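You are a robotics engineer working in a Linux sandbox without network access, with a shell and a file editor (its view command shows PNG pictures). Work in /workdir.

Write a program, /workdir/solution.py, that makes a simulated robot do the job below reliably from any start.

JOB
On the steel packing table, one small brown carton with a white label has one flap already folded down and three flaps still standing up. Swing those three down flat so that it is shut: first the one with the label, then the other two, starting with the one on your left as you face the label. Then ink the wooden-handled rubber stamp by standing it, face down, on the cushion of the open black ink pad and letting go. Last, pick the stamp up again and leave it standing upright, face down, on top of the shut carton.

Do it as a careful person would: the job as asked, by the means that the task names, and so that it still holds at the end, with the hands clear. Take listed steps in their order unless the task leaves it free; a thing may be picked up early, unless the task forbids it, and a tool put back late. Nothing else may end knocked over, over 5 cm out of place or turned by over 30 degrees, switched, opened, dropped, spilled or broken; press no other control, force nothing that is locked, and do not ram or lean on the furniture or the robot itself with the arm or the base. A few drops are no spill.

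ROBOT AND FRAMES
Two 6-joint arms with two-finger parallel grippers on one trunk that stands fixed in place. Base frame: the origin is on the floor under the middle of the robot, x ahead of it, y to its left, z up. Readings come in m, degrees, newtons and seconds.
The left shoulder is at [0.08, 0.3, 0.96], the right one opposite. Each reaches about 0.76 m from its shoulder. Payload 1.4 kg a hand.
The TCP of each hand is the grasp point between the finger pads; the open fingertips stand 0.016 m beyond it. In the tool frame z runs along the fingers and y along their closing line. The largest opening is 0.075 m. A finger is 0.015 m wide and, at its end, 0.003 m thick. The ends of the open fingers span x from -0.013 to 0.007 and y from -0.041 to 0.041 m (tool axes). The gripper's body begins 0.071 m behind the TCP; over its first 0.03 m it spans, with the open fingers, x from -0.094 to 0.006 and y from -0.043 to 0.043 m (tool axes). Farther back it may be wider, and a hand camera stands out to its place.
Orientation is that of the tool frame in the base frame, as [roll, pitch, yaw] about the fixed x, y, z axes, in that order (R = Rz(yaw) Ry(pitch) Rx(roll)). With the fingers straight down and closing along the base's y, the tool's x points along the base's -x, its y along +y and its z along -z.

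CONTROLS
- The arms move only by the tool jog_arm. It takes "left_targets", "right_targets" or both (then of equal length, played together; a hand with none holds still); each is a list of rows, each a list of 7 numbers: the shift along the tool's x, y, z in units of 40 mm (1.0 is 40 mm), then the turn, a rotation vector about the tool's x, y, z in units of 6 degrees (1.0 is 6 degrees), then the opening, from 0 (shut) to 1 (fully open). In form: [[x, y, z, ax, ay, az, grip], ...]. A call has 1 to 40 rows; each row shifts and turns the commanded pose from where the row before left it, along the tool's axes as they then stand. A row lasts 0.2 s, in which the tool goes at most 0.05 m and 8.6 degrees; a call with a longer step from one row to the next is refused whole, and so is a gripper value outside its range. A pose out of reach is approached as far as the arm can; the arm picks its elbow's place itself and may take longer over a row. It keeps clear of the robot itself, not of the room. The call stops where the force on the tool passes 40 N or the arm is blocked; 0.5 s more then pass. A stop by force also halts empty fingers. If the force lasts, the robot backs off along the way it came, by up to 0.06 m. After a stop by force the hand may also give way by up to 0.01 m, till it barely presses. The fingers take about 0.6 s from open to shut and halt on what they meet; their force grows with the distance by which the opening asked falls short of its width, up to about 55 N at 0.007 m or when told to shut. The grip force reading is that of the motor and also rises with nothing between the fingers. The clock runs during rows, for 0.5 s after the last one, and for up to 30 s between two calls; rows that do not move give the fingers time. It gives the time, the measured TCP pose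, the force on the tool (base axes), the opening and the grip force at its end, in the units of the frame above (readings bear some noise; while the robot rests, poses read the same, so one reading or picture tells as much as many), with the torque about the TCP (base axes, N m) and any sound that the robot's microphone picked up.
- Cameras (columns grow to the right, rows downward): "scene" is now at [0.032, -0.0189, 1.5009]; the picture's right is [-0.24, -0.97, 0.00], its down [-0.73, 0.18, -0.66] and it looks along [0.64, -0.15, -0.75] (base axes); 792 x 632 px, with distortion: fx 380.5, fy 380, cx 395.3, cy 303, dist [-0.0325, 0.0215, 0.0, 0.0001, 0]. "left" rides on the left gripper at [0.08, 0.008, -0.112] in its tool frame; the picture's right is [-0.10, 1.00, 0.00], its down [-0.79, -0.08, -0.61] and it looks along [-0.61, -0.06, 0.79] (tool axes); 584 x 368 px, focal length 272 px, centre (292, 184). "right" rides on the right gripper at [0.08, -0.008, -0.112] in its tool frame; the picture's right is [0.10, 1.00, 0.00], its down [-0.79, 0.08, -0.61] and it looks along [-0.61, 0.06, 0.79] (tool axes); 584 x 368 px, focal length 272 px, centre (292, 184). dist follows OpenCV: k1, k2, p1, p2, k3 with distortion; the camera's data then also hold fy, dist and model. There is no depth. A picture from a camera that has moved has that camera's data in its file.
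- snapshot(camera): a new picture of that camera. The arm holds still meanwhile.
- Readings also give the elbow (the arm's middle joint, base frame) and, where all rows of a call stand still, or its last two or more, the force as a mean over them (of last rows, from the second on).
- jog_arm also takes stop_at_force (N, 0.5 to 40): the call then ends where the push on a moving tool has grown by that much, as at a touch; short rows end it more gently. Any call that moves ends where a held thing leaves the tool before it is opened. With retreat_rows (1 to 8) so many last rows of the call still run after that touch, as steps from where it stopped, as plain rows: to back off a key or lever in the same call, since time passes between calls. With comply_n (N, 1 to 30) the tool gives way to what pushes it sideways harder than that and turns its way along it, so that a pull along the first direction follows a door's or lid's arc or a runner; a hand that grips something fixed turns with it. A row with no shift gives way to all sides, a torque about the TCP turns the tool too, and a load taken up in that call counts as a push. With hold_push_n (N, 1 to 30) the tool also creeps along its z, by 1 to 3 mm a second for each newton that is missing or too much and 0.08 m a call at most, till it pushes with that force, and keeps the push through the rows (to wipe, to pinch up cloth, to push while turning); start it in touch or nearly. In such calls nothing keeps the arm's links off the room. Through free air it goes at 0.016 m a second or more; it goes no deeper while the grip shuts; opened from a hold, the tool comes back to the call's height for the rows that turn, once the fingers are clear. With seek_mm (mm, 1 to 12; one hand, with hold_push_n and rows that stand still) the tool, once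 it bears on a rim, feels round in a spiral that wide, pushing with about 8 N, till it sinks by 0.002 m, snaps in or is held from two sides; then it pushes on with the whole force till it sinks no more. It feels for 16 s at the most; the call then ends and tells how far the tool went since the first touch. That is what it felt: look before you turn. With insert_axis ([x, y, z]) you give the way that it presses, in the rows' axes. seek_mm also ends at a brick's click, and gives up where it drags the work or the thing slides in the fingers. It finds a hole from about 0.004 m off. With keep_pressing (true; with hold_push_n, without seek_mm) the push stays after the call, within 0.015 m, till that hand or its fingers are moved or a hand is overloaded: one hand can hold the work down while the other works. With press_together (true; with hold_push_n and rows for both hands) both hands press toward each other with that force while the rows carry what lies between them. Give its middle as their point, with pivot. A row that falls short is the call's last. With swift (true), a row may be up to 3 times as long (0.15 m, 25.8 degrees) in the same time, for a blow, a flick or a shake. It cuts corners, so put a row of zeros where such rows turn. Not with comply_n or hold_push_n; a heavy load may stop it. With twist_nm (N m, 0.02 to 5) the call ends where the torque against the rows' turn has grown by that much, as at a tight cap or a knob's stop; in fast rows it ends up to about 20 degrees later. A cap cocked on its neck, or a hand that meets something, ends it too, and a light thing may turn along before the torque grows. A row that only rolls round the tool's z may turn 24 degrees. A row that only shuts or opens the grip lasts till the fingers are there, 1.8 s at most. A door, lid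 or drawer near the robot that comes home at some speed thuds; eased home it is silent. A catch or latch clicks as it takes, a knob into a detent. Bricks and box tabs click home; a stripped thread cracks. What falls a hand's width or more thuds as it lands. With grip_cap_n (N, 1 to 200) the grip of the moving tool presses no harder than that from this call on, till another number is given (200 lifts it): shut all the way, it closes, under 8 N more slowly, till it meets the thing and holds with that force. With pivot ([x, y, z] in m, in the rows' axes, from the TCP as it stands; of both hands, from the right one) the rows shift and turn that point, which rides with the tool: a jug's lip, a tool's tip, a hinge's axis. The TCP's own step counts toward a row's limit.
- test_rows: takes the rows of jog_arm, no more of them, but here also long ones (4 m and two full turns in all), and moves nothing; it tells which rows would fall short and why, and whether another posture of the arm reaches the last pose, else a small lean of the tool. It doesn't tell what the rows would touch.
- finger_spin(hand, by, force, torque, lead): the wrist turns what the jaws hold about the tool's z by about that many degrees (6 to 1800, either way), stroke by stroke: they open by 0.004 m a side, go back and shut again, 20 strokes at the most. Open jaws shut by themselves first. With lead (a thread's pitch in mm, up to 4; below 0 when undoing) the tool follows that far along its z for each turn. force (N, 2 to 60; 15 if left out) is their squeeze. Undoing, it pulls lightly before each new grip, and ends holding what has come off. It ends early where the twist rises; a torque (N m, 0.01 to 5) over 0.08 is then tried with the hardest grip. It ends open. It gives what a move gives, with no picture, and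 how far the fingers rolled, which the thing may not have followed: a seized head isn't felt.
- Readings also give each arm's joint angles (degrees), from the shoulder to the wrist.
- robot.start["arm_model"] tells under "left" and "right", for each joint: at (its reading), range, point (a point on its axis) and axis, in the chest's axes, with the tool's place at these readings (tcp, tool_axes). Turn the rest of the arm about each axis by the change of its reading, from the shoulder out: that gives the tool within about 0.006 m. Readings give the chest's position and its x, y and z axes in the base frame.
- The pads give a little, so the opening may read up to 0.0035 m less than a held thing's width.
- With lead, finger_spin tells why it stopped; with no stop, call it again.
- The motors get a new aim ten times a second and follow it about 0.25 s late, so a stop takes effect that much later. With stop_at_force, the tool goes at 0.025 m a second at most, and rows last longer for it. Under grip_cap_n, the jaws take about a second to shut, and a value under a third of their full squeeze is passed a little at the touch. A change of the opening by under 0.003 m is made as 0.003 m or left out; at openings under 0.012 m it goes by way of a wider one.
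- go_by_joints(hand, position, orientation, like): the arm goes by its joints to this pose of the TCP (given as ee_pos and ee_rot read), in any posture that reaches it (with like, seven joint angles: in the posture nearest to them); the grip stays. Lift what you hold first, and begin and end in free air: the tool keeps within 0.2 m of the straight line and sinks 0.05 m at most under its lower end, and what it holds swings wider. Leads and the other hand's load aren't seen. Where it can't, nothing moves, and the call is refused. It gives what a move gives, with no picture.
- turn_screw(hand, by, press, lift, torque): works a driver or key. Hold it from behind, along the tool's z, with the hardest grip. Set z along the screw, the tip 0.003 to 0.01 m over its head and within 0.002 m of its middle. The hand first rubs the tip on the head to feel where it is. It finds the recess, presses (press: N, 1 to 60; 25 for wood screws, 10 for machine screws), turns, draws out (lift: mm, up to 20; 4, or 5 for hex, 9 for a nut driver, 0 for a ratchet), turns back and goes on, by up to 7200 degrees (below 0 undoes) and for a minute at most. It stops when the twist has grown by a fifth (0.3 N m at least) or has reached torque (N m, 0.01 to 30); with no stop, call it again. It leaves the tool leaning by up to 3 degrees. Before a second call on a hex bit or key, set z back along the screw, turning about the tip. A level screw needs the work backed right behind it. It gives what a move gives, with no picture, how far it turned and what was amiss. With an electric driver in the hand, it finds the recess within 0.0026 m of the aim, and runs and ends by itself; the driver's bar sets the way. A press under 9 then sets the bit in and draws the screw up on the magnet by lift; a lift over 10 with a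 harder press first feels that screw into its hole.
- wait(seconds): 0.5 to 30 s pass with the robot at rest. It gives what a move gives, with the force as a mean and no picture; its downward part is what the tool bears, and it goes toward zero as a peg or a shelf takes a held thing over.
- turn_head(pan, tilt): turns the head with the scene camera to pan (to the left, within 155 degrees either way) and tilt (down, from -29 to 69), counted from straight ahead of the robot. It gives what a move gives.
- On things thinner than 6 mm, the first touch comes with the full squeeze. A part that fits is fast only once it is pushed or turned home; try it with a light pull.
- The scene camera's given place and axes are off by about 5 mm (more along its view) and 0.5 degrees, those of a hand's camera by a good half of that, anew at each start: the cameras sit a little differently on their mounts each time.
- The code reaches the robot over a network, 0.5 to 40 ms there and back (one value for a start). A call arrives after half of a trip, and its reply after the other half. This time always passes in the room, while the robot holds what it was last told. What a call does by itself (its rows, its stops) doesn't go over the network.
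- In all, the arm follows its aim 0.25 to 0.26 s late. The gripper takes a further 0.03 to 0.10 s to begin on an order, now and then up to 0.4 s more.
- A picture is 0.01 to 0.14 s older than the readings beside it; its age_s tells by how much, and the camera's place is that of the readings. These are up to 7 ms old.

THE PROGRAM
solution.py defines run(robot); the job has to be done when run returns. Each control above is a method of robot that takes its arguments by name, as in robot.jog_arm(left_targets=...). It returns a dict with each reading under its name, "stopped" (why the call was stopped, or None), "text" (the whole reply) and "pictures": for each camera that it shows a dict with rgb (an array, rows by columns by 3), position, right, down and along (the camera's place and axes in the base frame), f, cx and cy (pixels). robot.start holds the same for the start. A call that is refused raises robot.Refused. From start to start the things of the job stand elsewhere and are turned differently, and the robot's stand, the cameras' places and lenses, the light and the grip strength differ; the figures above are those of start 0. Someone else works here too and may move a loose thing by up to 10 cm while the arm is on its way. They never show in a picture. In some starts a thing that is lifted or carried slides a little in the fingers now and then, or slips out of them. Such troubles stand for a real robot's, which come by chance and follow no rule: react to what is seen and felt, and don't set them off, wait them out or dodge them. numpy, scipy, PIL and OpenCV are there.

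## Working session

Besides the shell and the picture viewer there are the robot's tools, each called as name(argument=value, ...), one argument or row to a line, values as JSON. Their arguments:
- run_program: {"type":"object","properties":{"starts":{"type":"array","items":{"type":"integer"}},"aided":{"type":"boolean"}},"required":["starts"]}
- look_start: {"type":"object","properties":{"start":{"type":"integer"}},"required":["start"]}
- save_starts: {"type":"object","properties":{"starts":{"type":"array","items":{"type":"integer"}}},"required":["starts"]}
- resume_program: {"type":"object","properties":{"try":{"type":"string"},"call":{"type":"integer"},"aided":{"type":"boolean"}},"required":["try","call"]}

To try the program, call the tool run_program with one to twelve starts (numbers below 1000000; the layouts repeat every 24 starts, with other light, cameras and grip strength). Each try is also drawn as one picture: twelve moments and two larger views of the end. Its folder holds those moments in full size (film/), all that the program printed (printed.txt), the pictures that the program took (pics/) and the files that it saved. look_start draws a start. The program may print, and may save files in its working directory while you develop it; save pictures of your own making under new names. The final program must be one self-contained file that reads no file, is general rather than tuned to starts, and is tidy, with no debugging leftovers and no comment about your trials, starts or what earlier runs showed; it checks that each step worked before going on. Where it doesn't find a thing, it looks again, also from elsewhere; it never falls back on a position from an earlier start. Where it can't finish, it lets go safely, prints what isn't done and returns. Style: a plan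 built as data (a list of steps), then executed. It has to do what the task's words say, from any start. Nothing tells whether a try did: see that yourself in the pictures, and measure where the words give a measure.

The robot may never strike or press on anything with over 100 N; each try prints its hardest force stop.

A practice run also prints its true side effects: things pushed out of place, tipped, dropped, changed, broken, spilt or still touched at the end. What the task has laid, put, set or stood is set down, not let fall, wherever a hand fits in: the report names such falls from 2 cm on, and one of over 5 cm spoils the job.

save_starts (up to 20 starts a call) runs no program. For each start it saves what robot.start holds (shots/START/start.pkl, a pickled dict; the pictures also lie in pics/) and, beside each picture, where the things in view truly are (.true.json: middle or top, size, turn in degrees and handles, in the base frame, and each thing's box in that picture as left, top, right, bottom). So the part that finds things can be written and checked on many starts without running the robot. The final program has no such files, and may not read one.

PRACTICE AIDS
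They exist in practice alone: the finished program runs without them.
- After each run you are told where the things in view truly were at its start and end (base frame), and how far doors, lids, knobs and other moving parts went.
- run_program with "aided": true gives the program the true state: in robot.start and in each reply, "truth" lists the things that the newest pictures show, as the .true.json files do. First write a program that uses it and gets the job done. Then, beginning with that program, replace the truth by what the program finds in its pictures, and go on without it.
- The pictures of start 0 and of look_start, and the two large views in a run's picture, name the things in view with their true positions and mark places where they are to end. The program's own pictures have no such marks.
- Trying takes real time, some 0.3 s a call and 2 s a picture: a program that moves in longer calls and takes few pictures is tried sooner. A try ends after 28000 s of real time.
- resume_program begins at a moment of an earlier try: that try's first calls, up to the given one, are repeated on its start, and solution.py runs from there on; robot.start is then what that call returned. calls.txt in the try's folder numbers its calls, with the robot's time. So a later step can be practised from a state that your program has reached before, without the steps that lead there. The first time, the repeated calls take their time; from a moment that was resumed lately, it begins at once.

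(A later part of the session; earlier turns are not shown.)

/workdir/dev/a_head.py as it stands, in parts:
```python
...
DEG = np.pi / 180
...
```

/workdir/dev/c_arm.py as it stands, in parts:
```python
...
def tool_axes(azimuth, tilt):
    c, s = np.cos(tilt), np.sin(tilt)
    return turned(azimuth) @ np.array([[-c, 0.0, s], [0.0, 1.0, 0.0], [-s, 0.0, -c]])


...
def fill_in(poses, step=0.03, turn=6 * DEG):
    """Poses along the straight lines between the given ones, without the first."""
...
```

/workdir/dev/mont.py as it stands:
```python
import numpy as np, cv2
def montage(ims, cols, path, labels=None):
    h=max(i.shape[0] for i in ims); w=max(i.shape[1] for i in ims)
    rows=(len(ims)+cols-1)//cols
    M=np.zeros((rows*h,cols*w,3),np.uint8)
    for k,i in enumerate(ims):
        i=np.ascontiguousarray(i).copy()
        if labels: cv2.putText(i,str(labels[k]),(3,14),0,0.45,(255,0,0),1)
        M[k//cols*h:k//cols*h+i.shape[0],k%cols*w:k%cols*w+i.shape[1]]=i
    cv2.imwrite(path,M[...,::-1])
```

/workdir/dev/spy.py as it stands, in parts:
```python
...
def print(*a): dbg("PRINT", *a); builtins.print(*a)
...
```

run_program(
  starts=[5027,1023,2024,3025],
  aided=true,
)

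```text
start 5027: the program ran to its end; ended at 493 s after 256 calls; force stops 1, the hardest at 40 N; side effects: none; picture: runs/011_start5027/film.png
truly, at the start (base frame, m): printed parcel carton front flap middle [0.468, -0.098, 1.048], turned to -1.7 degrees (shut 90.0, open -10.0); printed parcel carton left flap middle [0.562, -0.006, 1.049], turned to -0.0 degrees (shut 90.0, open -10.0); printed parcel carton right flap middle [0.57, -0.183, 1.049], turned to -1.0 degrees (shut 90.0, open -10.0); rubber stamp middle [0.42, 0.221, 0.839], turned 38.0 degrees; ink pad top [0.637, 0.166, 0.814], turned -48.0 degrees; printed parcel carton middle [0.566, -0.094, 0.901], turned -88.0 degrees; snack catalogue middle [0.454, 0.377, 0.811], turned -88.0 degrees; snack catalogue middle [0.454, 0.374, 0.807], turned -87.0 degrees; snack catalogue middle [0.454, 0.371, 0.802], turned -85.0 degrees; ink pad middle [0.664, 0.19, 0.808], turned -48.0 degrees; printed parcel carton back flap middle [0.613, -0.092, 0.999], turned to 90.0 degrees (shut 90.0, open -10.0); long parcel carton left flap middle [0.532, -0.564, 1.049], turned to 1.4 degrees (shut 90.0, open -10.0); long parcel carton middle [0.539, -0.651, 0.901], turned -85.0 degrees; long parcel carton front flap middle [0.429, -0.66, 1.047], turned to -10.0 degrees (shut 90.0, open -10.0)
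truly, at the end (base frame, m): printed parcel carton front flap middle [0.519, -0.096, 0.996], turned to 92.7 degrees (shut 90.0, open -10.0); printed parcel carton left flap middle [0.565, -0.053, 1.002], turned to 90.2 degrees (shut 90.0, open -10.0); printed parcel carton right flap middle [0.568, -0.135, 1.003], turned to 88.2 degrees (shut 90.0, open -10.0); rubber stamp middle [0.561, -0.042, 1.042], turned -48.0 degrees; ink pad top [0.663, 0.133, 0.814], turned -31.0 degrees; printed parcel carton middle [0.566, -0.094, 0.901], turned -88.0 degrees; long parcel carton front flap middle [0.429, -0.66, 1.047], turned to -10.0 degrees (shut 90.0, open -10.0); snack catalogue middle [0.443, 0.385, 0.811], turned -77.0 degrees; long parcel carton left flap middle [0.532, -0.564, 1.049], turned to 1.4 degrees (shut 90.0, open -10.0); snack catalogue middle [0.452, 0.376, 0.807], turned -83.0 degrees; snack catalogue middle [0.453, 0.371, 0.802], turned -85.0 degrees; long parcel carton middle [0.539, -0.651, 0.901], turned -85.0 degrees; long parcel carton right flap middle [0.547, -0.739, 1.049], turned to 0.0 degrees (shut 90.0, open -10.0); chocolate bar middle [0.48, 0.84, 0.807], turned 0.0 degrees
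truly, parts that move: printed parcel carton front flap turns from 90 (shut) to -10 (open) degrees: -1.7 at the start, -1.7 to 92.7 on the way, 92.7 at the end; printed parcel carton left flap turns from 90 (shut) to -10 (open) degrees: -0 at the start, -0 to 90.2 on the way, 90.2 at the end; printed parcel carton right flap turns from 90 (shut) to -10 (open) degrees: -1 at the start, -1 to 88.3 on the way, 88.2 at the end; printed parcel carton back flap turns from 90 (shut) to -10 (open) degrees: 90 at the start, 90 to 90.3 on the way, 90.3 at the end; long parcel carton left flap turns from 90 (shut) to -10 (open) degrees: 1.4 at the start, 1.4 to 1.4 on the way, 1.4 at the end; long parcel carton front flap turns from 90 (shut) to -10 (open) degrees: -10 at the start, -10 to -10 on the way, -10 at the end; long parcel carton right flap turns from 90 (shut) to -10 (open) degrees: 0 at the start, 0 to 0 on the way, 0 at the end; rice cracker case front flap turns from 90 (shut) to -10 (open) degrees: 97.2 at the start, 97.2 to 97.2 on the way, 97.2 at the end
stand the stamp on the ink pad's cushion: the check fails
stand the stamp on the ink pad's cushion: the stamp is not where it was seen
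stand the stamp on the ink pad's cushion: the stamp is not where it was seen
stand the stamp on the ink pad's cushion: the left arm was stopped: stopped in row 19 (left hand): the force on the tool passed its limit at 40 N (the readings are from after the stop); the commanded pose is now the measured one
The carton is shut and the inked stamp stands on it.

start 1023: the program ran to its end; ended at 239 s after 144 calls; force stops 0; side effects: none; picture: runs/011_start1023/film.png
truly, at the start (base frame, m): printed parcel carton front flap middle [0.418, -0.14, 1.048], turned to -1.7 degrees (shut 90.0, open -10.0); printed parcel carton left flap middle [0.512, -0.048, 1.049], turned to -0.0 degrees (shut 90.0, open -10.0); printed parcel carton right flap middle [0.52, -0.225, 1.049], turned to -1.0 degrees (shut 90.0, open -10.0); rubber stamp middle [0.389, 0.107, 0.839], turned -72.0 degrees; ink pad top [0.564, 0.109, 0.814], turned -90.0 degrees; printed parcel carton middle [0.516, -0.136, 0.901], turned -88.0 degrees; snack catalogue middle [0.404, 0.334, 0.811], turned -88.0 degrees; snack catalogue middle [0.404, 0.331, 0.807], turned -87.0 degrees; snack catalogue middle [0.404, 0.328, 0.802], turned -85.0 degrees; printed parcel carton back flap middle [0.563, -0.134, 0.999], turned to 90.0 degrees (shut 90.0, open -10.0); ink pad middle [0.6, 0.109, 0.808], turned -90.0 degrees; long parcel carton left flap middle [0.482, -0.564, 1.049], turned to 1.4 degrees (shut 90.0, open -10.0); long parcel carton middle [0.489, -0.651, 0.901], turned -85.0 degrees; long parcel carton back flap middle [0.598, -0.642, 1.048], turned to -7.0 degrees (shut 90.0, open -10.0)
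truly, at the end (base frame, m): printed parcel carton front flap middle [0.469, -0.138, 0.998], turned to 91.4 degrees (shut 90.0, open -10.0); printed parcel carton left flap middle [0.515, -0.095, 1.002], turned to 90.2 degrees (shut 90.0, open -10.0); printed parcel carton right flap middle [0.518, -0.177, 1.004], turned to 88.1 degrees (shut 90.0, open -10.0); rubber stamp middle [0.494, -0.091, 1.042], turned -109.0 degrees; ink pad top [0.564, 0.109, 0.814], turned -90.0 degrees; printed parcel carton middle [0.516, -0.136, 0.901], turned -88.0 degrees; long parcel carton front flap middle [0.379, -0.66, 1.047], turned to -10.0 degrees (shut 90.0, open -10.0); long parcel carton left flap middle [0.482, -0.564, 1.049], turned to 1.4 degrees (shut 90.0, open -10.0); snack catalogue middle [0.404, 0.334, 0.811], turned -88.0 degrees; long parcel carton middle [0.489, -0.651, 0.901], turned -85.0 degrees; snack catalogue middle [0.404, 0.331, 0.807], turned -87.0 degrees; snack catalogue middle [0.404, 0.328, 0.802], turned -85.0 degrees; long parcel carton back flap middle [0.598, -0.642, 1.048], turned to -7.0 degrees (shut 90.0, open -10.0); chocolate bar middle [0.43, 0.84, 0.807], turned 0.0 degrees
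truly, parts that move: printed parcel carton front flap turns from 90 (shut) to -10 (open) degrees: -1.7 at the start, -1.7 to 91.4 on the way, 91.4 at the end; printed parcel carton left flap turns from 90 (shut) to -10 (open) degrees: -0 at the start, -0 to 90.2 on the way, 90.2 at the end; printed parcel carton right flap turns from 90 (shut) to -10 (open) degrees: -1 at the start, -1 to 88.3 on the way, 88.1 at the end; printed parcel carton back flap turns from 90 (shut) to -10 (open) degrees: 90 at the start, 90 to 90.3 on the way, 90.3 at the end; long parcel carton left flap turns from 90 (shut) to -10 (open) degrees: 1.4 at the start, 1.4 to 1.4 on the way, 1.4 at the end; long parcel carton back flap turns from 90 (shut) to -10 (open) degrees: -7 at the start, -7 to -7 on the way, -7 at the end; rice cracker case front flap turns from 90 (shut) to -10 (open) degrees: 97.2 at the start, 97.2 to 97.2 on the way, 97.2 at the end; long parcel carton front flap turns from 90 (shut) to -10 (open) degrees: -10 at the start, -10 to -10 on the way, -10 at the end
The carton is shut and the inked stamp stands on it.

start 2024: the program ran to its end; ended at 250 s after 153 calls; force stops 0; side effects: none; picture: runs/011_start2024/film.png
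truly, at the start (base frame, m): printed parcel carton front flap middle [0.518, 0.02, 1.048], turned to -1.7 degrees (shut 90.0, open -10.0); printed parcel carton left flap middle [0.612, 0.112, 1.049], turned to -0.0 degrees (shut 90.0, open -10.0); printed parcel carton right flap middle [0.62, -0.065, 1.049], turned to -1.0 degrees (shut 90.0, open -10.0); rubber stamp middle [0.533, 0.32, 0.839], turned 53.0 degrees; ink pad top [0.755, 0.303, 0.814], turned -110.0 degrees; printed parcel carton middle [0.616, 0.024, 0.901], turned -88.0 degrees; snack catalogue middle [0.504, 0.488, 0.802], turned -85.0 degrees; snack catalogue middle [0.504, 0.491, 0.807], turned -87.0 degrees; snack catalogue middle [0.504, 0.494, 0.811], turned -88.0 degrees; ink pad middle [0.789, 0.291, 0.808], turned -110.0 degrees; printed parcel carton back flap middle [0.663, 0.026, 0.999], turned to 90.0 degrees (shut 90.0, open -10.0)
truly, at the end (base frame, m): printed parcel carton front flap middle [0.569, 0.022, 0.997], turned to 92.1 degrees (shut 90.0, open -10.0); printed parcel carton left flap middle [0.614, 0.065, 1.002], turned to 90.2 degrees (shut 90.0, open -10.0); printed parcel carton right flap middle [0.618, -0.017, 1.003], turned to 88.2 degrees (shut 90.0, open -10.0); rubber stamp middle [0.614, 0.073, 1.042], turned 48.0 degrees; ink pad top [0.755, 0.303, 0.814], turned -110.0 degrees; printed parcel carton middle [0.616, 0.024, 0.901], turned -88.0 degrees; long parcel carton front flap middle [0.479, -0.76, 1.047], turned to -10.0 degrees (shut 90.0, open -10.0); snack catalogue middle [0.504, 0.494, 0.811], turned -88.0 degrees; snack catalogue middle [0.504, 0.491, 0.807], turned -87.0 degrees; snack catalogue middle [0.504, 0.488, 0.802], turned -85.0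 degrees; long parcel carton left flap middle [0.582, -0.664, 1.049], turned to 1.4 degrees (shut 90.0, open -10.0); chocolate bar middle [0.53, 0.74, 0.807], turned 0.0 degrees
truly, parts that move: printed parcel carton front flap turns from 90 (shut) to -10 (open) degrees: -1.7 at the start, -1.7 to 92.1 on the way, 92.1 at the end; printed parcel carton left flap turns from 90 (shut) to -10 (open) degrees: -0 at the start, -0 to 90.2 on the way, 90.2 at the end; printed parcel carton right flap turns from 90 (shut) to -10 (open) degrees: -1 at the start, -1 to 88.2 on the way, 88.2 at the end; printed parcel carton back flap turns from 90 (shut) to -10 (open) degrees: 90 at the start, 90 to 90.2 on the way, 90.2 at the end; long parcel carton left flap turns from 90 (shut) to -10 (open) degrees: 1.4 at the start, 1.4 to 1.4 on the way, 1.4 at the end; rice cracker case front flap turns from 90 (shut) to -10 (open) degrees: 97.2 at the start, 97.2 to 97.2 on the way, 97.2 at the end; half packed parcel carton front flap turns from 90 (shut) to -10 (open) degrees: -2.2 at the start, -2.2 to -2.2 on the way, -2.2 at the end; half packed parcel carton left flap turns from 90 (shut) to -10 (open) degrees: -6.2 at the start, -6.2 to -6.2 on the way, -6.2 at the end
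The carton is shut and the inked stamp stands on it.

start 3025: the program ran to its end; ended at 246 s after 135 calls; force stops 0; side effects: none; picture: runs/011_start3025/film.png
truly, at the start (base frame, m): printed parcel carton front flap middle [0.518, 0.087, 1.048], turned to -1.7 degrees (shut 90.0, open -10.0); printed parcel carton left flap middle [0.612, 0.179, 1.049], turned to -0.0 degrees (shut 90.0, open -10.0); printed parcel carton right flap middle [0.62, 0.002, 1.049], turned to -1.0 degrees (shut 90.0, open -10.0); rubber stamp middle [0.44, 0.295, 0.839], turned -151.0 degrees; ink pad top [0.635, 0.272, 0.814], turned -54.0 degrees; printed parcel carton middle [0.616, 0.091, 0.901], turned -88.0 degrees; ink pad middle [0.664, 0.293, 0.808], turned -54.0 degrees; snack catalogue middle [0.504, 0.555, 0.802], turned -85.0 degrees; snack catalogue middle [0.504, 0.558, 0.807], turned -87.0 degrees; snack catalogue middle [0.504, 0.561, 0.811], turned -88.0 degrees; printed parcel carton back flap middle [0.663, 0.093, 0.999], turned to 90.0 degrees (shut 90.0, open -10.0); long parcel carton left flap middle [0.582, -0.664, 1.049], turned to 1.4 degrees (shut 90.0, open -10.0)
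truly, at the end (base frame, m): printed parcel carton front flap middle [0.569, 0.089, 0.993], turned to 96.3 degrees (shut 90.0, open -10.0); printed parcel carton left flap middle [0.615, 0.132, 1.002], turned to 90.2 degrees (shut 90.0, open -10.0); printed parcel carton right flap middle [0.618, 0.05, 1.003], turned to 88.2 degrees (shut 90.0, open -10.0); rubber stamp middle [0.607, 0.142, 1.042], turned 116.0 degrees; ink pad top [0.635, 0.272, 0.814], turned -54.0 degrees; printed parcel carton middle [0.616, 0.091, 0.901], turned -88.0 degrees; snack catalogue middle [0.504, 0.561, 0.811], turned -88.0 degrees; long parcel carton front flap middle [0.479, -0.76, 1.047], turned to -10.0 degrees (shut 90.0, open -10.0); snack catalogue middle [0.504, 0.558, 0.807], turned -87.0 degrees; snack catalogue middle [0.504, 0.555, 0.802], turned -85.0 degrees; long parcel carton left flap middle [0.582, -0.664, 1.049], turned to 1.4 degrees (shut 90.0, open -10.0); chocolate bar middle [0.53, 0.74, 0.807], turned 0.0 degrees
truly, parts that move: printed parcel carton front flap turns from 90 (shut) to -10 (open) degrees: -1.7 at the start, -1.7 to 96.3 on the way, 96.3 at the end; printed parcel carton left flap turns from 90 (shut) to -10 (open) degrees: -0 at the start, -0 to 90.2 on the way, 90.2 at the end; printed parcel carton right flap turns from 90 (shut) to -10 (open) degrees: -1 at the start, -1 to 88.2 on the way, 88.2 at the end; printed parcel carton back flap turns from 90 (shut) to -10 (open) degrees: 90 at the start, 90 to 90.3 on the way, 90.3 at the end; long parcel carton left flap turns from 90 (shut) to -10 (open) degrees: 1.4 at the start, 1.4 to 1.4 on the way, 1.4 at the end; long parcel carton front flap turns from 90 (shut) to -10 (open) degrees: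 -10 at the start, -10 to -10 on the way, -10 at the end; rice cracker case front flap turns from 90 (shut) to -10 (open) degrees: 97.2 at the start, 97.2 to 97.2 on the way, 97.2 at the end; half packed parcel carton left flap turns from 90 (shut) to -10 (open) degrees: -6.2 at the start, -6.2 to -6.2 on the way, -6.2 at the end
stand the stamp on the ink pad's cushion: the stamp seems to have moved
The carton is shut and the inked stamp stands on it.
```

```bash
cd /workdir; cat runs/011_start5027/out.txt | cut -c1-220
```

```text
  [6] best_of [0.52, 0.24, 0.21, 0.04]
  [6] find_carton [2 4 0] 1 flaps [-1.7, -0.0, -1.0] (6s)
  [7] best_of [0.52, 0.52, 0.52, 0.44]
  [7] find_carton [2 4 0] 1 flaps [-1.7, -0.0, -1.0] (6s)
  [7] choose_push label right -15 [25. 45.]
  [10] fit_about m 0.47 shift [ 0 -1  4] turn [ 2. -2. -1.]
  [10] correct left [0 1 0] -> [0 1 0]
  [10] correct right [ 0  1 -4] -> [ 0  1 -4]
  [13] slit_shows 0.62 (-0.06, 0.06) [71.0, -0.0, -1.0] finger [70]
  [15] slit_shows 0.60 (-0.06, 0.06) [73.3, -0.0, -1.0] finger [73]
  [17] slit_shows 0.63 (-0.06, 0.06) [77.3, -0.0, -1.0] finger [76]
  [19] slit_shows 0.60 (-0.06, 0.06) [80.2, -0.0, -1.0] finger [79]
  [21] slit_shows 0.60 (-0.06, 0.06) [83.3, -0.0, -1.0] finger [82]
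  [23] slit_shows 0.61 (-0.06, 0.06) [86.7, -0.0, -1.0] finger [85]
  [25] slit_shows 0.56 (-0.06, 0.06) [89.5, -0.0, -1.0] finger [88]
  [27] slit_shows 1.00 (-0.06, 0.06) [92.5, -0.0, -1.0] finger [91]
  [31] best_of [0.52, 0.52, 0.23, 0.19]
  [31] find_carton [0 4 0] 1 flaps [92.5, -0.0, -1.0] (5s)
  [31] slit_shows 1.00 (-0.05, -0.015) [92.5, -0.0, -1.0]
  [32] best_of [0.52, 0.52, 0.23, 0.21]
  [32] find_carton [0 4 0] 1 flaps [92.5, -0.0, -1.0] (4s)
  [32] choose_push left left 50 [-39.  50.]
  [43] sink True z 1.021 [92.6, 90.1, -1.0] (4s)
  [46] best_of [0.53, 0.53, 0.53, 0.22]
  [46] find_carton [0 4 0] 1 flaps [92.6, 90.1, -1.0] (4s)
  [46] slit_shows 0.00 (0.015, 0.05) [92.6, 90.1, -1.0]
  [46] side_flap_angle 90
  [47] best_of [0.53, 0.53, 0.26, 0.23]
  [47] find_carton [0 4 0] 1 flaps [92.6, 90.1, -1.0] (4s)
  [47] choose_push right right -30 [21. 45.]
  [59] sink True z 1.021 [92.6, 90.2, 88.2] (4s)
  [62] best_of [0.43, 0.43, 0.43]
  [62] find_carton [1 4 0] 1 flaps [92.6, 90.2, 88.2]
  [62] slit_shows 0.00 (-0.05, -0.015) [92.6, 90.2, 88.2]
  [62] side_flap_angle 89
  [63] best_of [0.43, 0.43, 0.43, 0.42]
  [63] find_carton [1 5 0] 1 flaps [92.6, 90.2, 88.2] (7s)
  [63] best_of [0.71, 0.7, 0.43, 0.41]
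  [63] find_pad [-2  6  0] -1 (11s)
  [63] best_of [0.6, 0.32, 0.27, 0.26]
  [63] find_stamp [-4  3  0] -2 (10s)
  [63] choose_grasp left skew 60 tilt 40
  [73] fit_about m 0.59 shift [ 1  4 -9] turn [-0.  4. -0.]
  [73] correct left [-1 -4  9] -> [-1 -4  9]
  [79] fit_about m 0.57 shift [ 0 -3  3] turn [-0.  3.  1.]
  [79] correct left [ 0  3 -3] -> [-1  0  5]
  !!! moved rubber stamp [-10 -25   0] yaw 38.0 52.0 tilt 0 call 82
  [85] fit_about m 0.49 shift [ -8 -19  -4] turn [14.  3.  3.]
  [85] correct left [ 8 19  4] -> [ 7 18  9]
  [91] set_grip 0.0 knob-read(tool) [ -6  -3 -17] yaw 51 tilt 1 open 0.0282 lag [ 15 140  12]
  [92] take_stamp knob-read(tool) [ -5  -4 -17] yaw 52 tilt 0 open 0.0282 lag [ 16 141   8] (31s)
  [92] choose_release [0.635 0.172 0.814] skew -35 askew 4
  [116] sink off [ 0 -3] True z 0.873 knob-read(tool) [ -4  -6 -17] yaw -43 tilt 5 open 0.0282 lag [101 425   8] true margin -15 (8s)
  [117] set_grip 1.0 knob-read(tool) [-28  -1 -16] yaw -44 tilt 6 open 0.0749 lag [ 81 429  -8]
  [119] fit_about m 0.53 shift [ 21 -13  -5] turn [-2. -3. -2.]
  [119] set_stamp_down [ 0.615  0.151  0.815 -0.768  0.     0.   ] tilt 6 aimed [-21 -15] true margin -12 (21s)
  [121] best_of [0.43, 0.43, 0.34, 0.16]
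  [121] find_carton [0 5 0] 1 flaps [92.6, 90.2, 88.2] (7s)
  [121] best_of [0.68, 0.67, 0.67, 0.47]
  [121] find_pad [-2  4  0] -1 (5s)
  [121] best_of [0.54, 0.53, 0.29]
  [121] find_stamp [-2  5 -1] 14 margin -16 true margin -10 (3s)
PRINT stand the stamp on the ink pad's cushion: the check fails
  [122] best_of [0.43, 0.43, 0.31, 0.13]
  [122] find_carton [0 5 0] 1 flaps [92.6, 90.2, 88.2] (3s)
  [122] best_of [0.61, 0.61, 0.61, 0.6]
  [122] find_pad [-1  4  0] 0 (3s)
  [122] best_of [0.51, 0.51, 0.31, 0.21]
  [122] find_stamp [-2  6 -1] 14 margin -15 true margin -9 (3s)
  [122] choose_grasp left skew 0 tilt 40
  [131] fit_about m 0.58 shift [22 12  5] turn [-10.  -3.   7.]
  [131] correct left [-22 -12  -5] -> [-16   6   5]
  [140] fit_about m 0.30 shift [0 0 0] turn [0. 0. 0.]
  [141] set_grip 1.0 knob-read(tool) [  62 -215  -53] yaw -48 tilt 6 open 0.0749 lag [  62 1650 -101]
PRINT stand the stamp on the ink pad's cushion: the stamp is not where it was seen
  [146] best_of [0.44, 0.44, 0.33, 0.17]
  [146] find_carton [1 5 0] 1 flaps [92.6, 90.2, 88.2] (3s)
  [146] best_of [0.58, 0.58, 0.58, 0.58]
  [146] find_pad [-2  5  0] -1
  [146] best_of [0.44, 0.44, 0.3]
  [146] find_stamp [-2  6 -1] 15 margin -15 true margin -9
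  [146] choose_grasp left skew 0 tilt 45
  [153] fit_about m 0.44 shift [ 1  0 -2] turn [-10.   2.   0.]
  [153] correct left [-1  0  2] -> [-17   6   7]
  !!! moved rubber stamp [ 34 -33   0] yaw -48.0 -31.0 tilt 6 call 155
  !!! moved ink pad [ 18 -26   0] yaw -48.0 -31.0 tilt 0 call 155
  [159] fit_about m 0.54 shift [ 44 -40  -3] turn [-1.  2.  4.]
  [160] set_grip 1.0 knob-read(tool) [-33 -25  39] yaw -31 tilt 6 open 0.0749 lag [ -48  280 -129]
PRINT stand the stamp on the ink pad's cushion: the stamp is not where it was seen
  [163] best_of [0.44, 0.44, 0.33, 0.13]
  [163] find_carton [0 5 0] 1 flaps [92.6, 90.2, 88.2]
  [163] best_of [0.49, 0.49, 0.48, 0.46]
  [163] find_pad [28 65  0] -178
  [163] best_of [0.55, 0.31, 0.26, 0.14]
  [163] find_stamp [ 11   8 -15] 9
  [163] choose_grasp left skew 0 tilt 55
  !!! stopped call 164 stopped in row 19 (left hand): the force on the tool passed its limit at 40 N (the readings are from after the stop); the commanded pose is now the measured one | time_s: 364.3 left_ee_pos: [0.5352
PRINT stand the stamp on the ink pad's cushion: the left arm was stopped: stopped in row 19 (left hand): the force on the tool passed its limit at 40 N (the readings are from after the stop); the commanded pose is now th
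  [166] best_of [0.43, 0.43, 0.32, 0.13]
  [166] find_carton [1 5 0] 1 flaps [92.6, 90.2, 88.2]
  [166] best_of [0.58, 0.58, 0.58, 0.43]
  [166] find_pad [-4  5  0] -0
  [166] best_of [0.55, 0.55, 0.3, 0.27]
  [166] find_stamp [-2  6 -1] 10 margin -11 true margin -8
  [166] choose_grasp left skew 0 tilt 55
  [171] fit_about m 0.47 shift [14 -8 -3] turn [-13.   1.   3.]
  [171] correct left [-14   8   3] -> [-30  14  10]
  [174] fit_about m 0.46 shift [-10   5   7] turn [-13.  -0.   3.]
  [174] correct left [10 -5 -7] -> [-21   9   3]
  [177] fit_about m 0.44 shift [-1  4  1] turn [-12.  -1.   2.]
  [177] correct left [ 1 -4 -1] -> [-20   6   2]
  [183] set_grip 0.0 knob-read(tool) [  5  -6 -17] yaw -31 tilt 6 open 0.0282 lag [ 0 -1 -2]
  [185] take_stamp knob-read(tool) [  6  -6 -17] yaw -31 tilt 6 open 0.0282 lag [ -2   0 -18] (14s)
  [185] choose_release [0.659 0.138 0.814] skew 0 askew 1
  [204] sink off [1 0] True z 0.874 knob-read(tool) [  5  -6 -18] yaw -30 tilt 6 open 0.0282 lag [ 9 -3  8] true margin 11 (6s)
  [205] set_grip 1.0 knob-read(tool) [ -4  -8 -16] yaw -29 tilt 0 open 0.0749 lag [ 2 -2  0]
  [207] fit_about m 0.51 shift [  6 -10  -6] turn [-2.  2. -2.]
  [207] set_stamp_down [ 0.655  0.13   0.814 -0.506  0.     0.   ] tilt 0 aimed [-8 -3] true margin 8 (11s)
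  [209] best_of [0.43, 0.43, 0.32, 0.13]
  [209] find_carton [1 4 0] 1 flaps [92.6, 90.2, 88.2] (3s)
  [209] best_of [0.64, 0.63, 0.63, 0.48]
  [209] find_pad [-3  5  0] 1
  [209] best_of [0.57, 0.57, 0.31, 0.24]
  [209] find_stamp [-3  6  0] 5 margin 6 true margin 8
  [210] best_of [0.43, 0.43, 0.43, 0.42]
  [210] find_carton [0 5 0] 1 flaps [92.6, 90.2, 88.2] (4s)
  [210] best_of [0.66, 0.66, 0.66, 0.41]
  [210] find_pad [-2  5  0] 1
  [210] best_of [0.58, 0.57, 0.31, 0.26]
  [210] find_stamp [-3  6  0] 5 margin 6 true margin 8
  [210] choose_grasp left skew 0 tilt 65
  [215] fit_about m 0.47 shift [ 11 -10  -4] turn [-7. -1. -4.]
  [215] correct left [-11  10   4] -> [-31  16   6]
  [218] fit_about m 0.49 shift [-19   9   7] turn [-6. -3. -2.]
  [218] correct left [19 -9 -7] -> [-12   7  -1]
  [221] fit_about m 0.47 shift [0 3 0] turn [-6. -2. -2.]
  [221] correct left [ 0 -3  0] -> [-12   4  -2]
  [224] set_grip 0.0 knob-read(tool) [  2  -4 -10] yaw -29 tilt 0 open 0.0291 lag [-2 -1  6]
  [226] take_stamp knob-read(tool) [  4  -3 -10] yaw -29 tilt 2 open 0.0291 lag [ -4   1 -17] (14s)
  [226] choose_release [ 0.564 -0.044  1.003] skew 0 askew -52
  [251] sink off [-3  3] True z 1.064 knob-read(tool) [  3  -3 -10] yaw -48 tilt 2 open 0.0291 lag [ 1 -1  9] true margin -194 (6s)
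  [252] set_grip 1.0 knob-read(tool) [  3  -4 -10] yaw -48 tilt 0 open 0.0749 lag [0 0 7]
  [254] fit_about m 0.59 shift [-2  2 -1] turn [-0.  1. -2.]
  [254] set_stamp_down [ 0.561 -0.042  1.003 -0.838  0.     0.   ] tilt 0 aimed [-3  7]  (15s)
  [256] best_of [0.43, 0.43, 0.25, 0.14]
  [256] find_carton [1 5 0] 1 flaps [92.7, 90.2, 88.2] (4s)
  [256] fit_stamp m 0.58 moved [-3  4  0] -1 err [-3  4  0] -1 rel.pad [-1 -1]
PRINT The carton is shut and the inked stamp stands on it.
END [92.7, 90.2, 88.2] ([0.561, -0.042, 1.042], 0) calls 256 real 360 s
```

```bash
cd /workdir; sed -n '/choose_grasp/,$p' runs/011_start3025/out.txt | cut -c1-200; cat runs/010_start2024/calls.txt | tail -60 | cut -c1-250
```

```text
  [53] choose_grasp left skew 50 tilt 40
  [55] kept 0.54 stamp
PRINT stand the stamp on the ink pad's cushion: the stamp seems to have moved
  [57] best_of [0.49, 0.49, 0.48, 0.44]
  [57] find_carton [10 -6  0] 0 flaps [96.2, 90.2, 88.2] (6s)
  [57] best_of [0.64, 0.64, 0.64, 0.47]
  [57] find_pad [ 2 -5  0] -0 (4s)
  [57] best_of [0.7, 0.7]
  [57] find_stamp [-3 -4  0] 1
  [57] choose_grasp left skew 50 tilt 40
  [63] fit_about m 0.64 shift [14  1  6] turn [ 0. -2. -5.]
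  [63] correct left [-14  -1  -6] -> [-14  -1  -6]
  [66] fit_about m 0.62 shift [-4  4 -2] turn [ 0. -5. -4.]
  [66] correct left [ 4 -4  2] -> [-10  -5  -4]
  [69] fit_about m 0.60 shift [-3  2  1] turn [-0. -5. -4.]
  [69] correct left [ 3 -2 -1] -> [-7 -7 -5]
  [75] set_grip 0.0 knob-read(tool) [ 3  2 -1] yaw -152 tilt 1 open 0.0288 lag [ 1 -1 -1]
  [76] take_stamp knob-read(tool) [ 4  2 -1] yaw -152 tilt 2 open 0.0288 lag [-3  0 -8] (17s)
  [76] choose_release [0.637 0.267 0.814] skew -25 askew 7
  [89] sink off [ 0 -1] True z 0.879 knob-read(tool) [11 -5 -1] yaw 132 tilt 8 open 0.0288 lag [ 7 -3  9] true margin 8 (5s)
  [90] set_grip 1.0 knob-read(tool) [ 8 -7  1] yaw 130 tilt 0 open 0.0751 lag [ 3 -2  7]
  [92] fit_about m 0.63 shift [-2 -5 11] turn [-3. -2.  4.]
  [92] set_stamp_down [0.625 0.272 0.814 2.269 0.    0.   ] tilt 0 aimed [-10   0] true margin 5 (11s)
  [94] best_of [0.48, 0.48, 0.44, 0.16]
  [94] find_carton [10 -6  0] 0 flaps [96.2, 90.2, 88.2] (5s)
  [94] best_of [0.74, 0.72, 0.71, 0.58]
  [94] find_pad [ 2 -5  0] -1 (4s)
  [94] best_of [0.69, 0.69, 0.29]
  [94] find_stamp [ 1 -6  0] -0 margin 4 true margin 5
  [95] best_of [0.48, 0.48, 0.44, 0.18]
  [95] find_carton [10 -6  0] 0 flaps [96.2, 90.2, 88.2] (8s)
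  [95] best_of [0.7, 0.7, 0.69, 0.58]
  [95] find_pad [ 2 -5  0] -0 (5s)
  [95] best_of [0.68, 0.68, 0.28]
  [95] find_stamp [ 1 -6  0] -1 margin 4 true margin 5 (3s)
  [95] choose_grasp left skew 0 tilt 60
  [99] fit_about m 0.54 shift [12 -7 22] turn [-1.  4. -4.]
  [99] correct left [-12   7 -22] -> [-19   0 -28]
  [101] fit_about m 0.56 shift [-19   2  -3] turn [ 3.  4. -5.]
  [101] correct left [19 -2  3] -> [  0  -2 -25]
  [107] fit_about m 0.48 shift [ 9 -1 -1] turn [-1.  4. -4.]
  [107] correct left [-9  1  1] -> [ -9  -1 -24]
  [112] set_grip 0.0 knob-read(tool) [20  3  0] yaw 130 tilt 0 open 0.0283 lag [1 2 4]
  [114] take_stamp knob-read(tool) [21  2  1] yaw 130 tilt 2 open 0.0283 lag [ -3   1 -17] (19s)
  [114] choose_release [0.609 0.129 1.003] skew 0 askew -68
  [130] sink off [-2  0] True z 1.061 knob-read(tool) [22  8  0] yaw 116 tilt 2 open 0.0283 lag [3 1 8] true margin -88 (5s)
  [131] set_grip 1.0 knob-read(tool) [17  8 -1] yaw 116 tilt 0 open 0.0747 lag [0 1 3]
  [133] fit_about m 0.54 shift [-9  3  7] turn [ 1.  5. -6.]
  [133] set_stamp_down [0.607 0.142 1.003 2.025 0.    0.   ] tilt 0 aimed [8 7]  (12s)
  [135] best_of [0.49, 0.49, 0.49, 0.26]
  [135] find_carton [10 -6  0] 0 flaps [96.3, 90.2, 88.2] (5s)
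  [135] fit_stamp m 0.68 moved [2 7 0] 2 err [ 3 -6  0] -0 rel.pad [0 0]
PRINT The carton is shut and the inked stamp stands on it.
END [96.3, 90.2, 88.2] ([0.607, 0.142, 1.042], 0) calls 135 real 230 s
101 162.9 s jog_arm
102 164.0 s jog_arm
103 165.9 s jog_arm
104 167.5 s jog_arm
105 167.5 s snapshot
106 173.0 s jog_arm
107 173.0 s snapshot
108 180.6 s snapshot
109 192.8 s jog_arm
110 192.8 s snapshot
111 193.7 s jog_arm
112 194.4 s jog_arm
113 194.4 s snapshot
114 197.2 s jog_arm
115 198.0 s jog_arm
116 198.0 s snapshot
117 200.5 s jog_arm
118 201.2 s jog_arm
119 201.2 s snapshot
120 203.2 s jog_arm
121 204.3 s jog_arm
122 205.0 s jog_arm
123 205.7 s jog_arm
124 209.7 s jog_arm
125 211.2 s jog_arm
126 212.7 s jog_arm
127 213.6 s jog_arm
128 215.8 s jog_arm
129 220.3 s jog_arm
130 220.3 s snapshot
131 235.2 s turn_head
132 235.2 s snapshot
133 249.1 s turn_head
134 249.1 s snapshot
135 263.9 s turn_head
136 263.9 s snapshot
137 279.1 s turn_head
138 279.1 s snapshot
139 294.3 s turn_head
140 294.3 s snapshot
141 310.1 s turn_head
142 310.1 s snapshot
143 326.1 s turn_head
144 326.2 s snapshot
145 341.1 s turn_head
146 341.1 s snapshot
147 358.9 s turn_head
148 358.9 s snapshot
149 374.8 s turn_head
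150 374.8 s snapshot
151 390.2 s turn_head
152 390.2 s snapshot
153 404.9 s turn_head
154 404.9 s snapshot
155 420.3 s turn_head
156 420.3 s snapshot
157 436.5 s turn_head
158 436.5 s snapshot
159 453.3 s turn_head
160 453.3 s snapshot
```

```bash
cd /workdir/dev; cat common.py; ls ../runs/011_start5027; python - <<'E'
import pickle, numpy as np
np.set_printoptions(precision=3, suppress=True, linewidth=200)
L=pickle.load(open('../runs/011_start5027/log.pkl','rb'))
for e in L:
    if e['call']>=62 and e['call']<=170:
        r=e['read']; a=e['state']['arms'][0]
        print(e['call'], e['cam'], e['who'][:2], np.array(r['left_ee_pos']), np.array(r['left_ee_rot']), 'aim',a['aim'][:3]-a['offset'], np.degrees(a['aim'][3:]), 'j',np.array(r['left_joint angles']), 'F',np.array(r['left_ft_force']))
E
```

```text
import pickle, json, time, glob, sys
from mont import montage
exec(open('a_head.py').read()); exec(open('b_vision.py').read()); exec(open('b2_find.py').read()); exec(open('c_arm.py').read()); exec(open('d_geom.py').read())
def logs(pattern='../runs/00[45]_start*/log.pkl'):
    for f in sorted(glob.glob(pattern)):
        for e in pickle.load(open(f,'rb')):
            yield f.split('/')[-2], e
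def tr_carton(T):
    b=T['printed parcel carton']; return level(*b['centre'][:2],0.8,(b['yaw']+90)*DEG)
def tr_stamp(T):
    t=T['rubber stamp']; return level(*t['centre'][:2],t['centre'][2]-0.039,t['yaw']*DEG)
def tr_pad(T):
    if 'ink pad/top' in T: t=T['ink pad/top']; return level(*t['top'][:2],0.8,t['yaw']*DEG)
    t=T['ink pad']; y=t['yaw']*DEG; c=np.array(t['centre'])-0.036*heading(y+np.pi/2); return level(*c[:2],0.8,y)
def tr_flaps(T): return [T["printed parcel carton %s flap" % n]["now"] for n in ("front", "left", "right", "back")]
def shots():
    for d in sorted(glob.glob('../shots/*'),key=lambda d:int(d.split('/')[-1])):
        st=pickle.load(open(d+'/start.pkl','rb')); T={}
        for c in ['scene','left','right']:
            for t in json.load(open(f'{d}/pics/000_{c}.true.json'))['things']: T[t['name']+('/top' if 'top' in t else '')]=t
        yield int(d.split('/')[-1]), st, T
def draw(pic,items,centre,half,zoom):
    v=View(pic); c=np.round(v.project(np.array(centre))).astype(int)
    im=cv2.copyMakeBorder(pic['rgb'],400,400,400,400,cv2.BORDER_CONSTANT)[c[1]-half+400:c[1]+half+400,c[0]-half+400:c[0]+half+400]
    im=cv2.resize(im,None,fx=zoom,fy=zoom,interpolation=cv2.INTER_CUBIC)
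    for place,shape,*lines in items:
        p,n=v.outline(place,shape,120,*lines)
        for q in (v.project(put(place,p))-c+half+0.5)*zoom-0.5: cv2.circle(im,(int(round(q[0])),int(round(q[1]))),1,(0,255,0),-1)
    return im
def hand_place(r,s): return np.r_[r[s+'_ee_pos'],np.array(r[s+'_ee_rot'])[::-1]*DEG]
_cal={}
def calib(run,side):
    k=(int(run.split('start')[1]),side)
    if k not in _cal:
        S=pickle.load(open('../shots/%d/start.pkl'%k[0],'rb')); v=View(S['pictures'][side]); h=hand_place(S,side)
        p,m=v.fit(h,[.004,.004,.004,0,0,0],hand_shape(0.075)[:4],black_edge,(5,3,2,1.3),tries=1)
        _cal[k]=axes_of(h).T@(h[:3]-p[:3]); print('   calib',k,round(m,2),(_cal[k]*1000).round(1))
    return _cal[k]
def hand_view(run,e):
    v=View(e['pic']); s=e['cam']; h=hand_place(e['read'],s)
    v.place+=axes_of(h)@calib(run,s); return v.without(h,hand_shape(e['read'][s+'_grip_width'])),h
def overlay(pic,v,items):
    im=pic['rgb'].copy()
    for place,shape,*lines in items:
        p,n=v.outline(place,shape,300,*lines)
        for q in v.project(put(place,p)): cv2.circle(im,(int(round(q[0])),int(round(q[1]))),1,(0,255,0),-1)
    return im
class FakeRobot:
    def __init__(self,S): self.start=S
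def arms_for(run,read):
    S=pickle.load(open('../shots/%d/start.pkl'%(int(run.split('start')[1])%24),'rb'))
    A=make_arms(S)
    for a in A: a.note(read)
    return A
def scene_view(run,e):
    v=View(e['pic']); A=arms_for(run,e['read'])
    for a in A: v=v.without(a.place,hand_shape(a.opening),a.balls())
    return v,A

def make_arms(S):
    keep=Arm.view_of; Arm.view_of=lambda *a:None
    A=[Arm(FakeRobot(S),s) for s in SIDES]; Arm.view_of=keep
    return A

def logs2(pattern):
    for f in sorted(glob.glob('../runs/'+pattern+'/log.pkl')):
        for e in pickle.load(open(f,'rb')):
            e['pic']['rgb']=cv2.imdecode(e.pop('jpg'),1)
            yield f.split('/')[-2], e
def state_arms(run,e):
    A=arms_for(run,e['read'])
    for a,s in zip(A,e['state']['arms']):
        a.offset=s['offset']; a.aim=s['aim']; a.camera_shift=s['shift']; a.camera_match=1; a.note(e['read'])
    return A
def view2(run,e):
    A=state_arms(run,e)
    if e['cam']=='scene':
        v=View(e['pic'])
        for a in A: v=v.without(a.place,hand_shape(a.opening),a.balls())
        return v,A
    a=A[SIDES.index(e['cam'])]; return a.view_of(e['pic']),A
calls.txt
film
film.png
log.pkl
out.txt
pics
printed.txt
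solution.py
62 scene ['locate', 'survey'] [0.2   0.541 1.002] [ 179.8   20.1 -120.2] aim [0.2   0.542 1.   ] [60. 20.] j [-59.8  -7.4   0.  106.6  60.8  90.3   0. ] F [-0.3 -2.2 -0.5]
63 scene ['locate', 'survey'] [0.2   0.541 1.002] [ 179.8   20.1 -120.2] aim [0.2   0.542 1.   ] [60. 20.] j [-59.8  -7.4   0.  106.6  60.8  90.3   0. ] F [-0.3 -2.2 -0.5]
65 scene ['watch', 'travel'] [0.275 0.309 0.939] [-179.8   34.1 -175.8] aim [0.306 0.215 0.911] [-19.002  40.   ] j [ -2.1 -35.9   0.  142.3  39.5  91.    1.8] F [1.  1.6 1.6]
67 scene ['watch', 'travel'] [0.356 0.315 0.93 ] [ 173.4   37.  -113.5] aim [0.384 0.188 0.911] [47.898 40.   ] j [ 10.1   5.4   0.  112.2  60.5 127.5  78.2] F [-5.4  1.6 -1.8]
73 left ['sight_stamp', 'take_stamp'] [0.379 0.185 0.91 ] [ 172.6   37.8 -114.1] aim [0.356 0.06  0.894] [47.898 40.   ] j [ 30.5  25.7   0.   91.5  76.8 126.1 103.5] F [ 3.2 -3.9 -0.1]
79 left ['sight_stamp', 'take_stamp'] [0.397 0.209 0.873] [ 172.7   37.8 -114. ] aim [0.386 0.073 0.859] [47.898 40.   ] j [ 25.9  28.    0.   96.7  65.9 127.1  98. ] F [ 2.5 -1.9  0. ]
85 left ['sight_stamp', 'take_stamp'] [0.411 0.22  0.851] [ 172.7   37.4 -114. ] aim [0.404 0.078 0.84 ] [47.898 40.   ] j [ 23.3  31.    0.   97.2  60.5 127.2  94.7] F [ 3.2 -3.5 -1.1]
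94 scene ['watch', 'travel'] [0.517 0.364 0.957] [-176.6   34.6  157.9] aim [0.548 0.173 0.954] [-47.617  40.   ] j [-13.2  25.    0.   82.2  45.3  67.9 -30.9] F [-7.2 -2.4 -3.1]
96 scene ['watch', 'travel'] [0.588 0.379 0.891] [-176.5   34.4  157.6] aim [0.626 0.155 0.894] [-47.617  40.   ] j [-13.   44.8   0.   65.4  42.4  67.9 -31.1] F [-9.2 -2.6 -1.5]
115 scene ['touch_pics', 'set_stamp_down'] [0.622 0.153 0.864] [-178.3   42.5  156.4] aim [ 0.52  -0.272  0.856] [-47.617  40.   ] j [12.7 46.4  0.  73.8 18.1 81.  -8.1] F [ 1.  -0.9  1.7]
116 left ['touch_pics', 'set_stamp_down'] [0.622 0.153 0.864] [-178.3   42.5  156.4] aim [ 0.52  -0.272  0.856] [-47.617  40.   ] j [12.7 46.4  0.  73.8 18.1 81.  -8.1] F [ 1.  -0.9  1.7]
119 left ['sight_stamp', 'set_stamp_down'] [0.561 0.177 0.888] [-176.8   35.1  157.7] aim [ 0.49  -0.239  0.909] [-47.617  40.   ] j [11.5 35.6  0.  82.8 27.4 80.6 -9. ] F [ 6.2 -1.6 -0.7]
121 scene ['locate', 'survey'] [0.002 0.768 1.025] [174.7  19.  -99.5] aim [0.193 0.525 0.991] [60. 20.] j [-95.6  45.6   0.   29.6  85.1  90.3 -14.3] F [  0.4 -10.   -4.4]
122 scene ['locate', 'survey'] [0.002 0.768 1.025] [174.7  19.  -99.5] aim [0.193 0.525 0.991] [60. 20.] j [-95.6  45.6   0.   29.6  85.1  90.3 -14.3] F [  0.4 -10.   -4.4]
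124 scene ['watch', 'travel'] [0.486 0.561 0.903] [ 179.4   34.7 -172.1] aim [0.573 0.14  0.916] [-15.269  40.   ] j [-34.3  32.2   0.   84.3  31.5  75.9 -22.2] F [-8.1 -4.4 -1.6]
131 left ['sight_stamp', 'take_stamp'] [0.565 0.126 0.919] [ 179.6   34.1 -172.7] aim [ 0.458 -0.453  0.952] [-15.269  40.   ] j [ 22.1  41.4   0.   65.1  43.1 106.3  25. ] F [ 9.  -3.9  1.1]
140 left ['sight_stamp', 'take_stamp'] [0.681 0.362 0.87 ] [-179.9   35.8 -172.7] aim [ 0.619 -1.288  0.971] [-15.269  40.   ] j [-5.6 75.   0.  14.5 54.7 91.   1.4] F [-0.3 -0.2  1.1]
146 scene ['locate', 'survey'] [0.196 0.833 0.943] [ 176.1   24.8 -123.9] aim [0.216 0.537 0.995] [60. 20.] j [-75.6  63.5   0.   16.5  75.2  85.7 -17.7] F [ 0.7  1.5 -0.1]
148 scene ['watch', 'travel'] [0.562 0.45  0.832] [171.3  44.8 157.4] aim [0.592 0.153 0.916] [-15.305  45.   ] j [-21.   37.7   0.   97.8   3.5  68.2 -31.8] F [-4.3 -2.7  2.2]
153 left ['sight_stamp', 'take_stamp'] [0.593 0.154 0.915] [173.3  42.8 158.3] aim [ 0.64  -0.124  1.043] [-15.305  45.   ] j [16.6 35.9  0.  80.  21.  93.2 -3.7] F [-3.5 -0.2 -0.2]
159 left ['sight_stamp', 'take_stamp'] [0.62  0.144 0.886] [173.4  42.7 158.2] aim [ 0.668 -0.136  1.014] [-15.305  45.   ] j [16.8 44.4  0.  72.6 20.  93.2 -3.7] F [-3.1  0.  -0.7]
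163 scene ['locate', 'survey'] [0.195 0.833 0.936] [ 175.9   24.8 -123.9] aim [0.217 0.537 0.993] [60. 20.] j [-75.6  58.5   0.   28.1  68.6  85.9 -17.7] F [ -2.5 -10.9  -2.4]
166 scene ['locate', 'survey'] [0.216 0.536 0.988] [-179.9   19.2 -120.4] aim [0.217 0.537 0.993] [60. 20.] j [-56.4  -5.8   0.  108.   58.7  90.9   3. ] F [ 1.8  1.  -1.1]
168 scene ['watch', 'travel'] [0.619 0.127 0.906] [-179.8   54.7  163.5] aim [0.621 0.124 0.904] [-17.402  55.   ] j [17.3 36.8  0.  87.9  0.5 90.4  0.5] F [-6.6  3.1  1. ]
```

```bash
cd /workdir/dev; cat a_head.py b_vision.py c_arm.py > ../solution.py; cat >> ../solution.py <<'E'
def run(robot):
    aim = np.array([0.2,0.542,1.0,60*DEG,20*DEG]); aim_axes=tool_axes(*aim[3:])
    path=fill_in([aim,np.array([0.306,0.215,0.911,-19*DEG,40*DEG])]); rows=[]
    for pose in path:
        axes = tool_axes(*pose[3:])
        shift = aim_axes.T @ (pose[:3] - aim[:3])
        turn = Rotation.from_matrix(aim_axes.T @ axes).as_rotvec()
        rows.append([*map(float, shift / 0.04), *map(float, turn / (6 * DEG)), 1.0])
        aim, aim_axes = pose, axes
    print(len(rows), np.round(path,3))
    r=robot.test_rows(left_targets=rows); print({k:v for k,v in r.items() if k!='pictures'})
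    r=robot.jog_arm(left_targets=rows); print({k:v for k,v in r.items() if k!='pictures'})
    r=robot.jog_arm(left_targets=[[0,0,0,0,0,0,1.0]]*2); print(r['text'])
E
```

```text
(no output)
```

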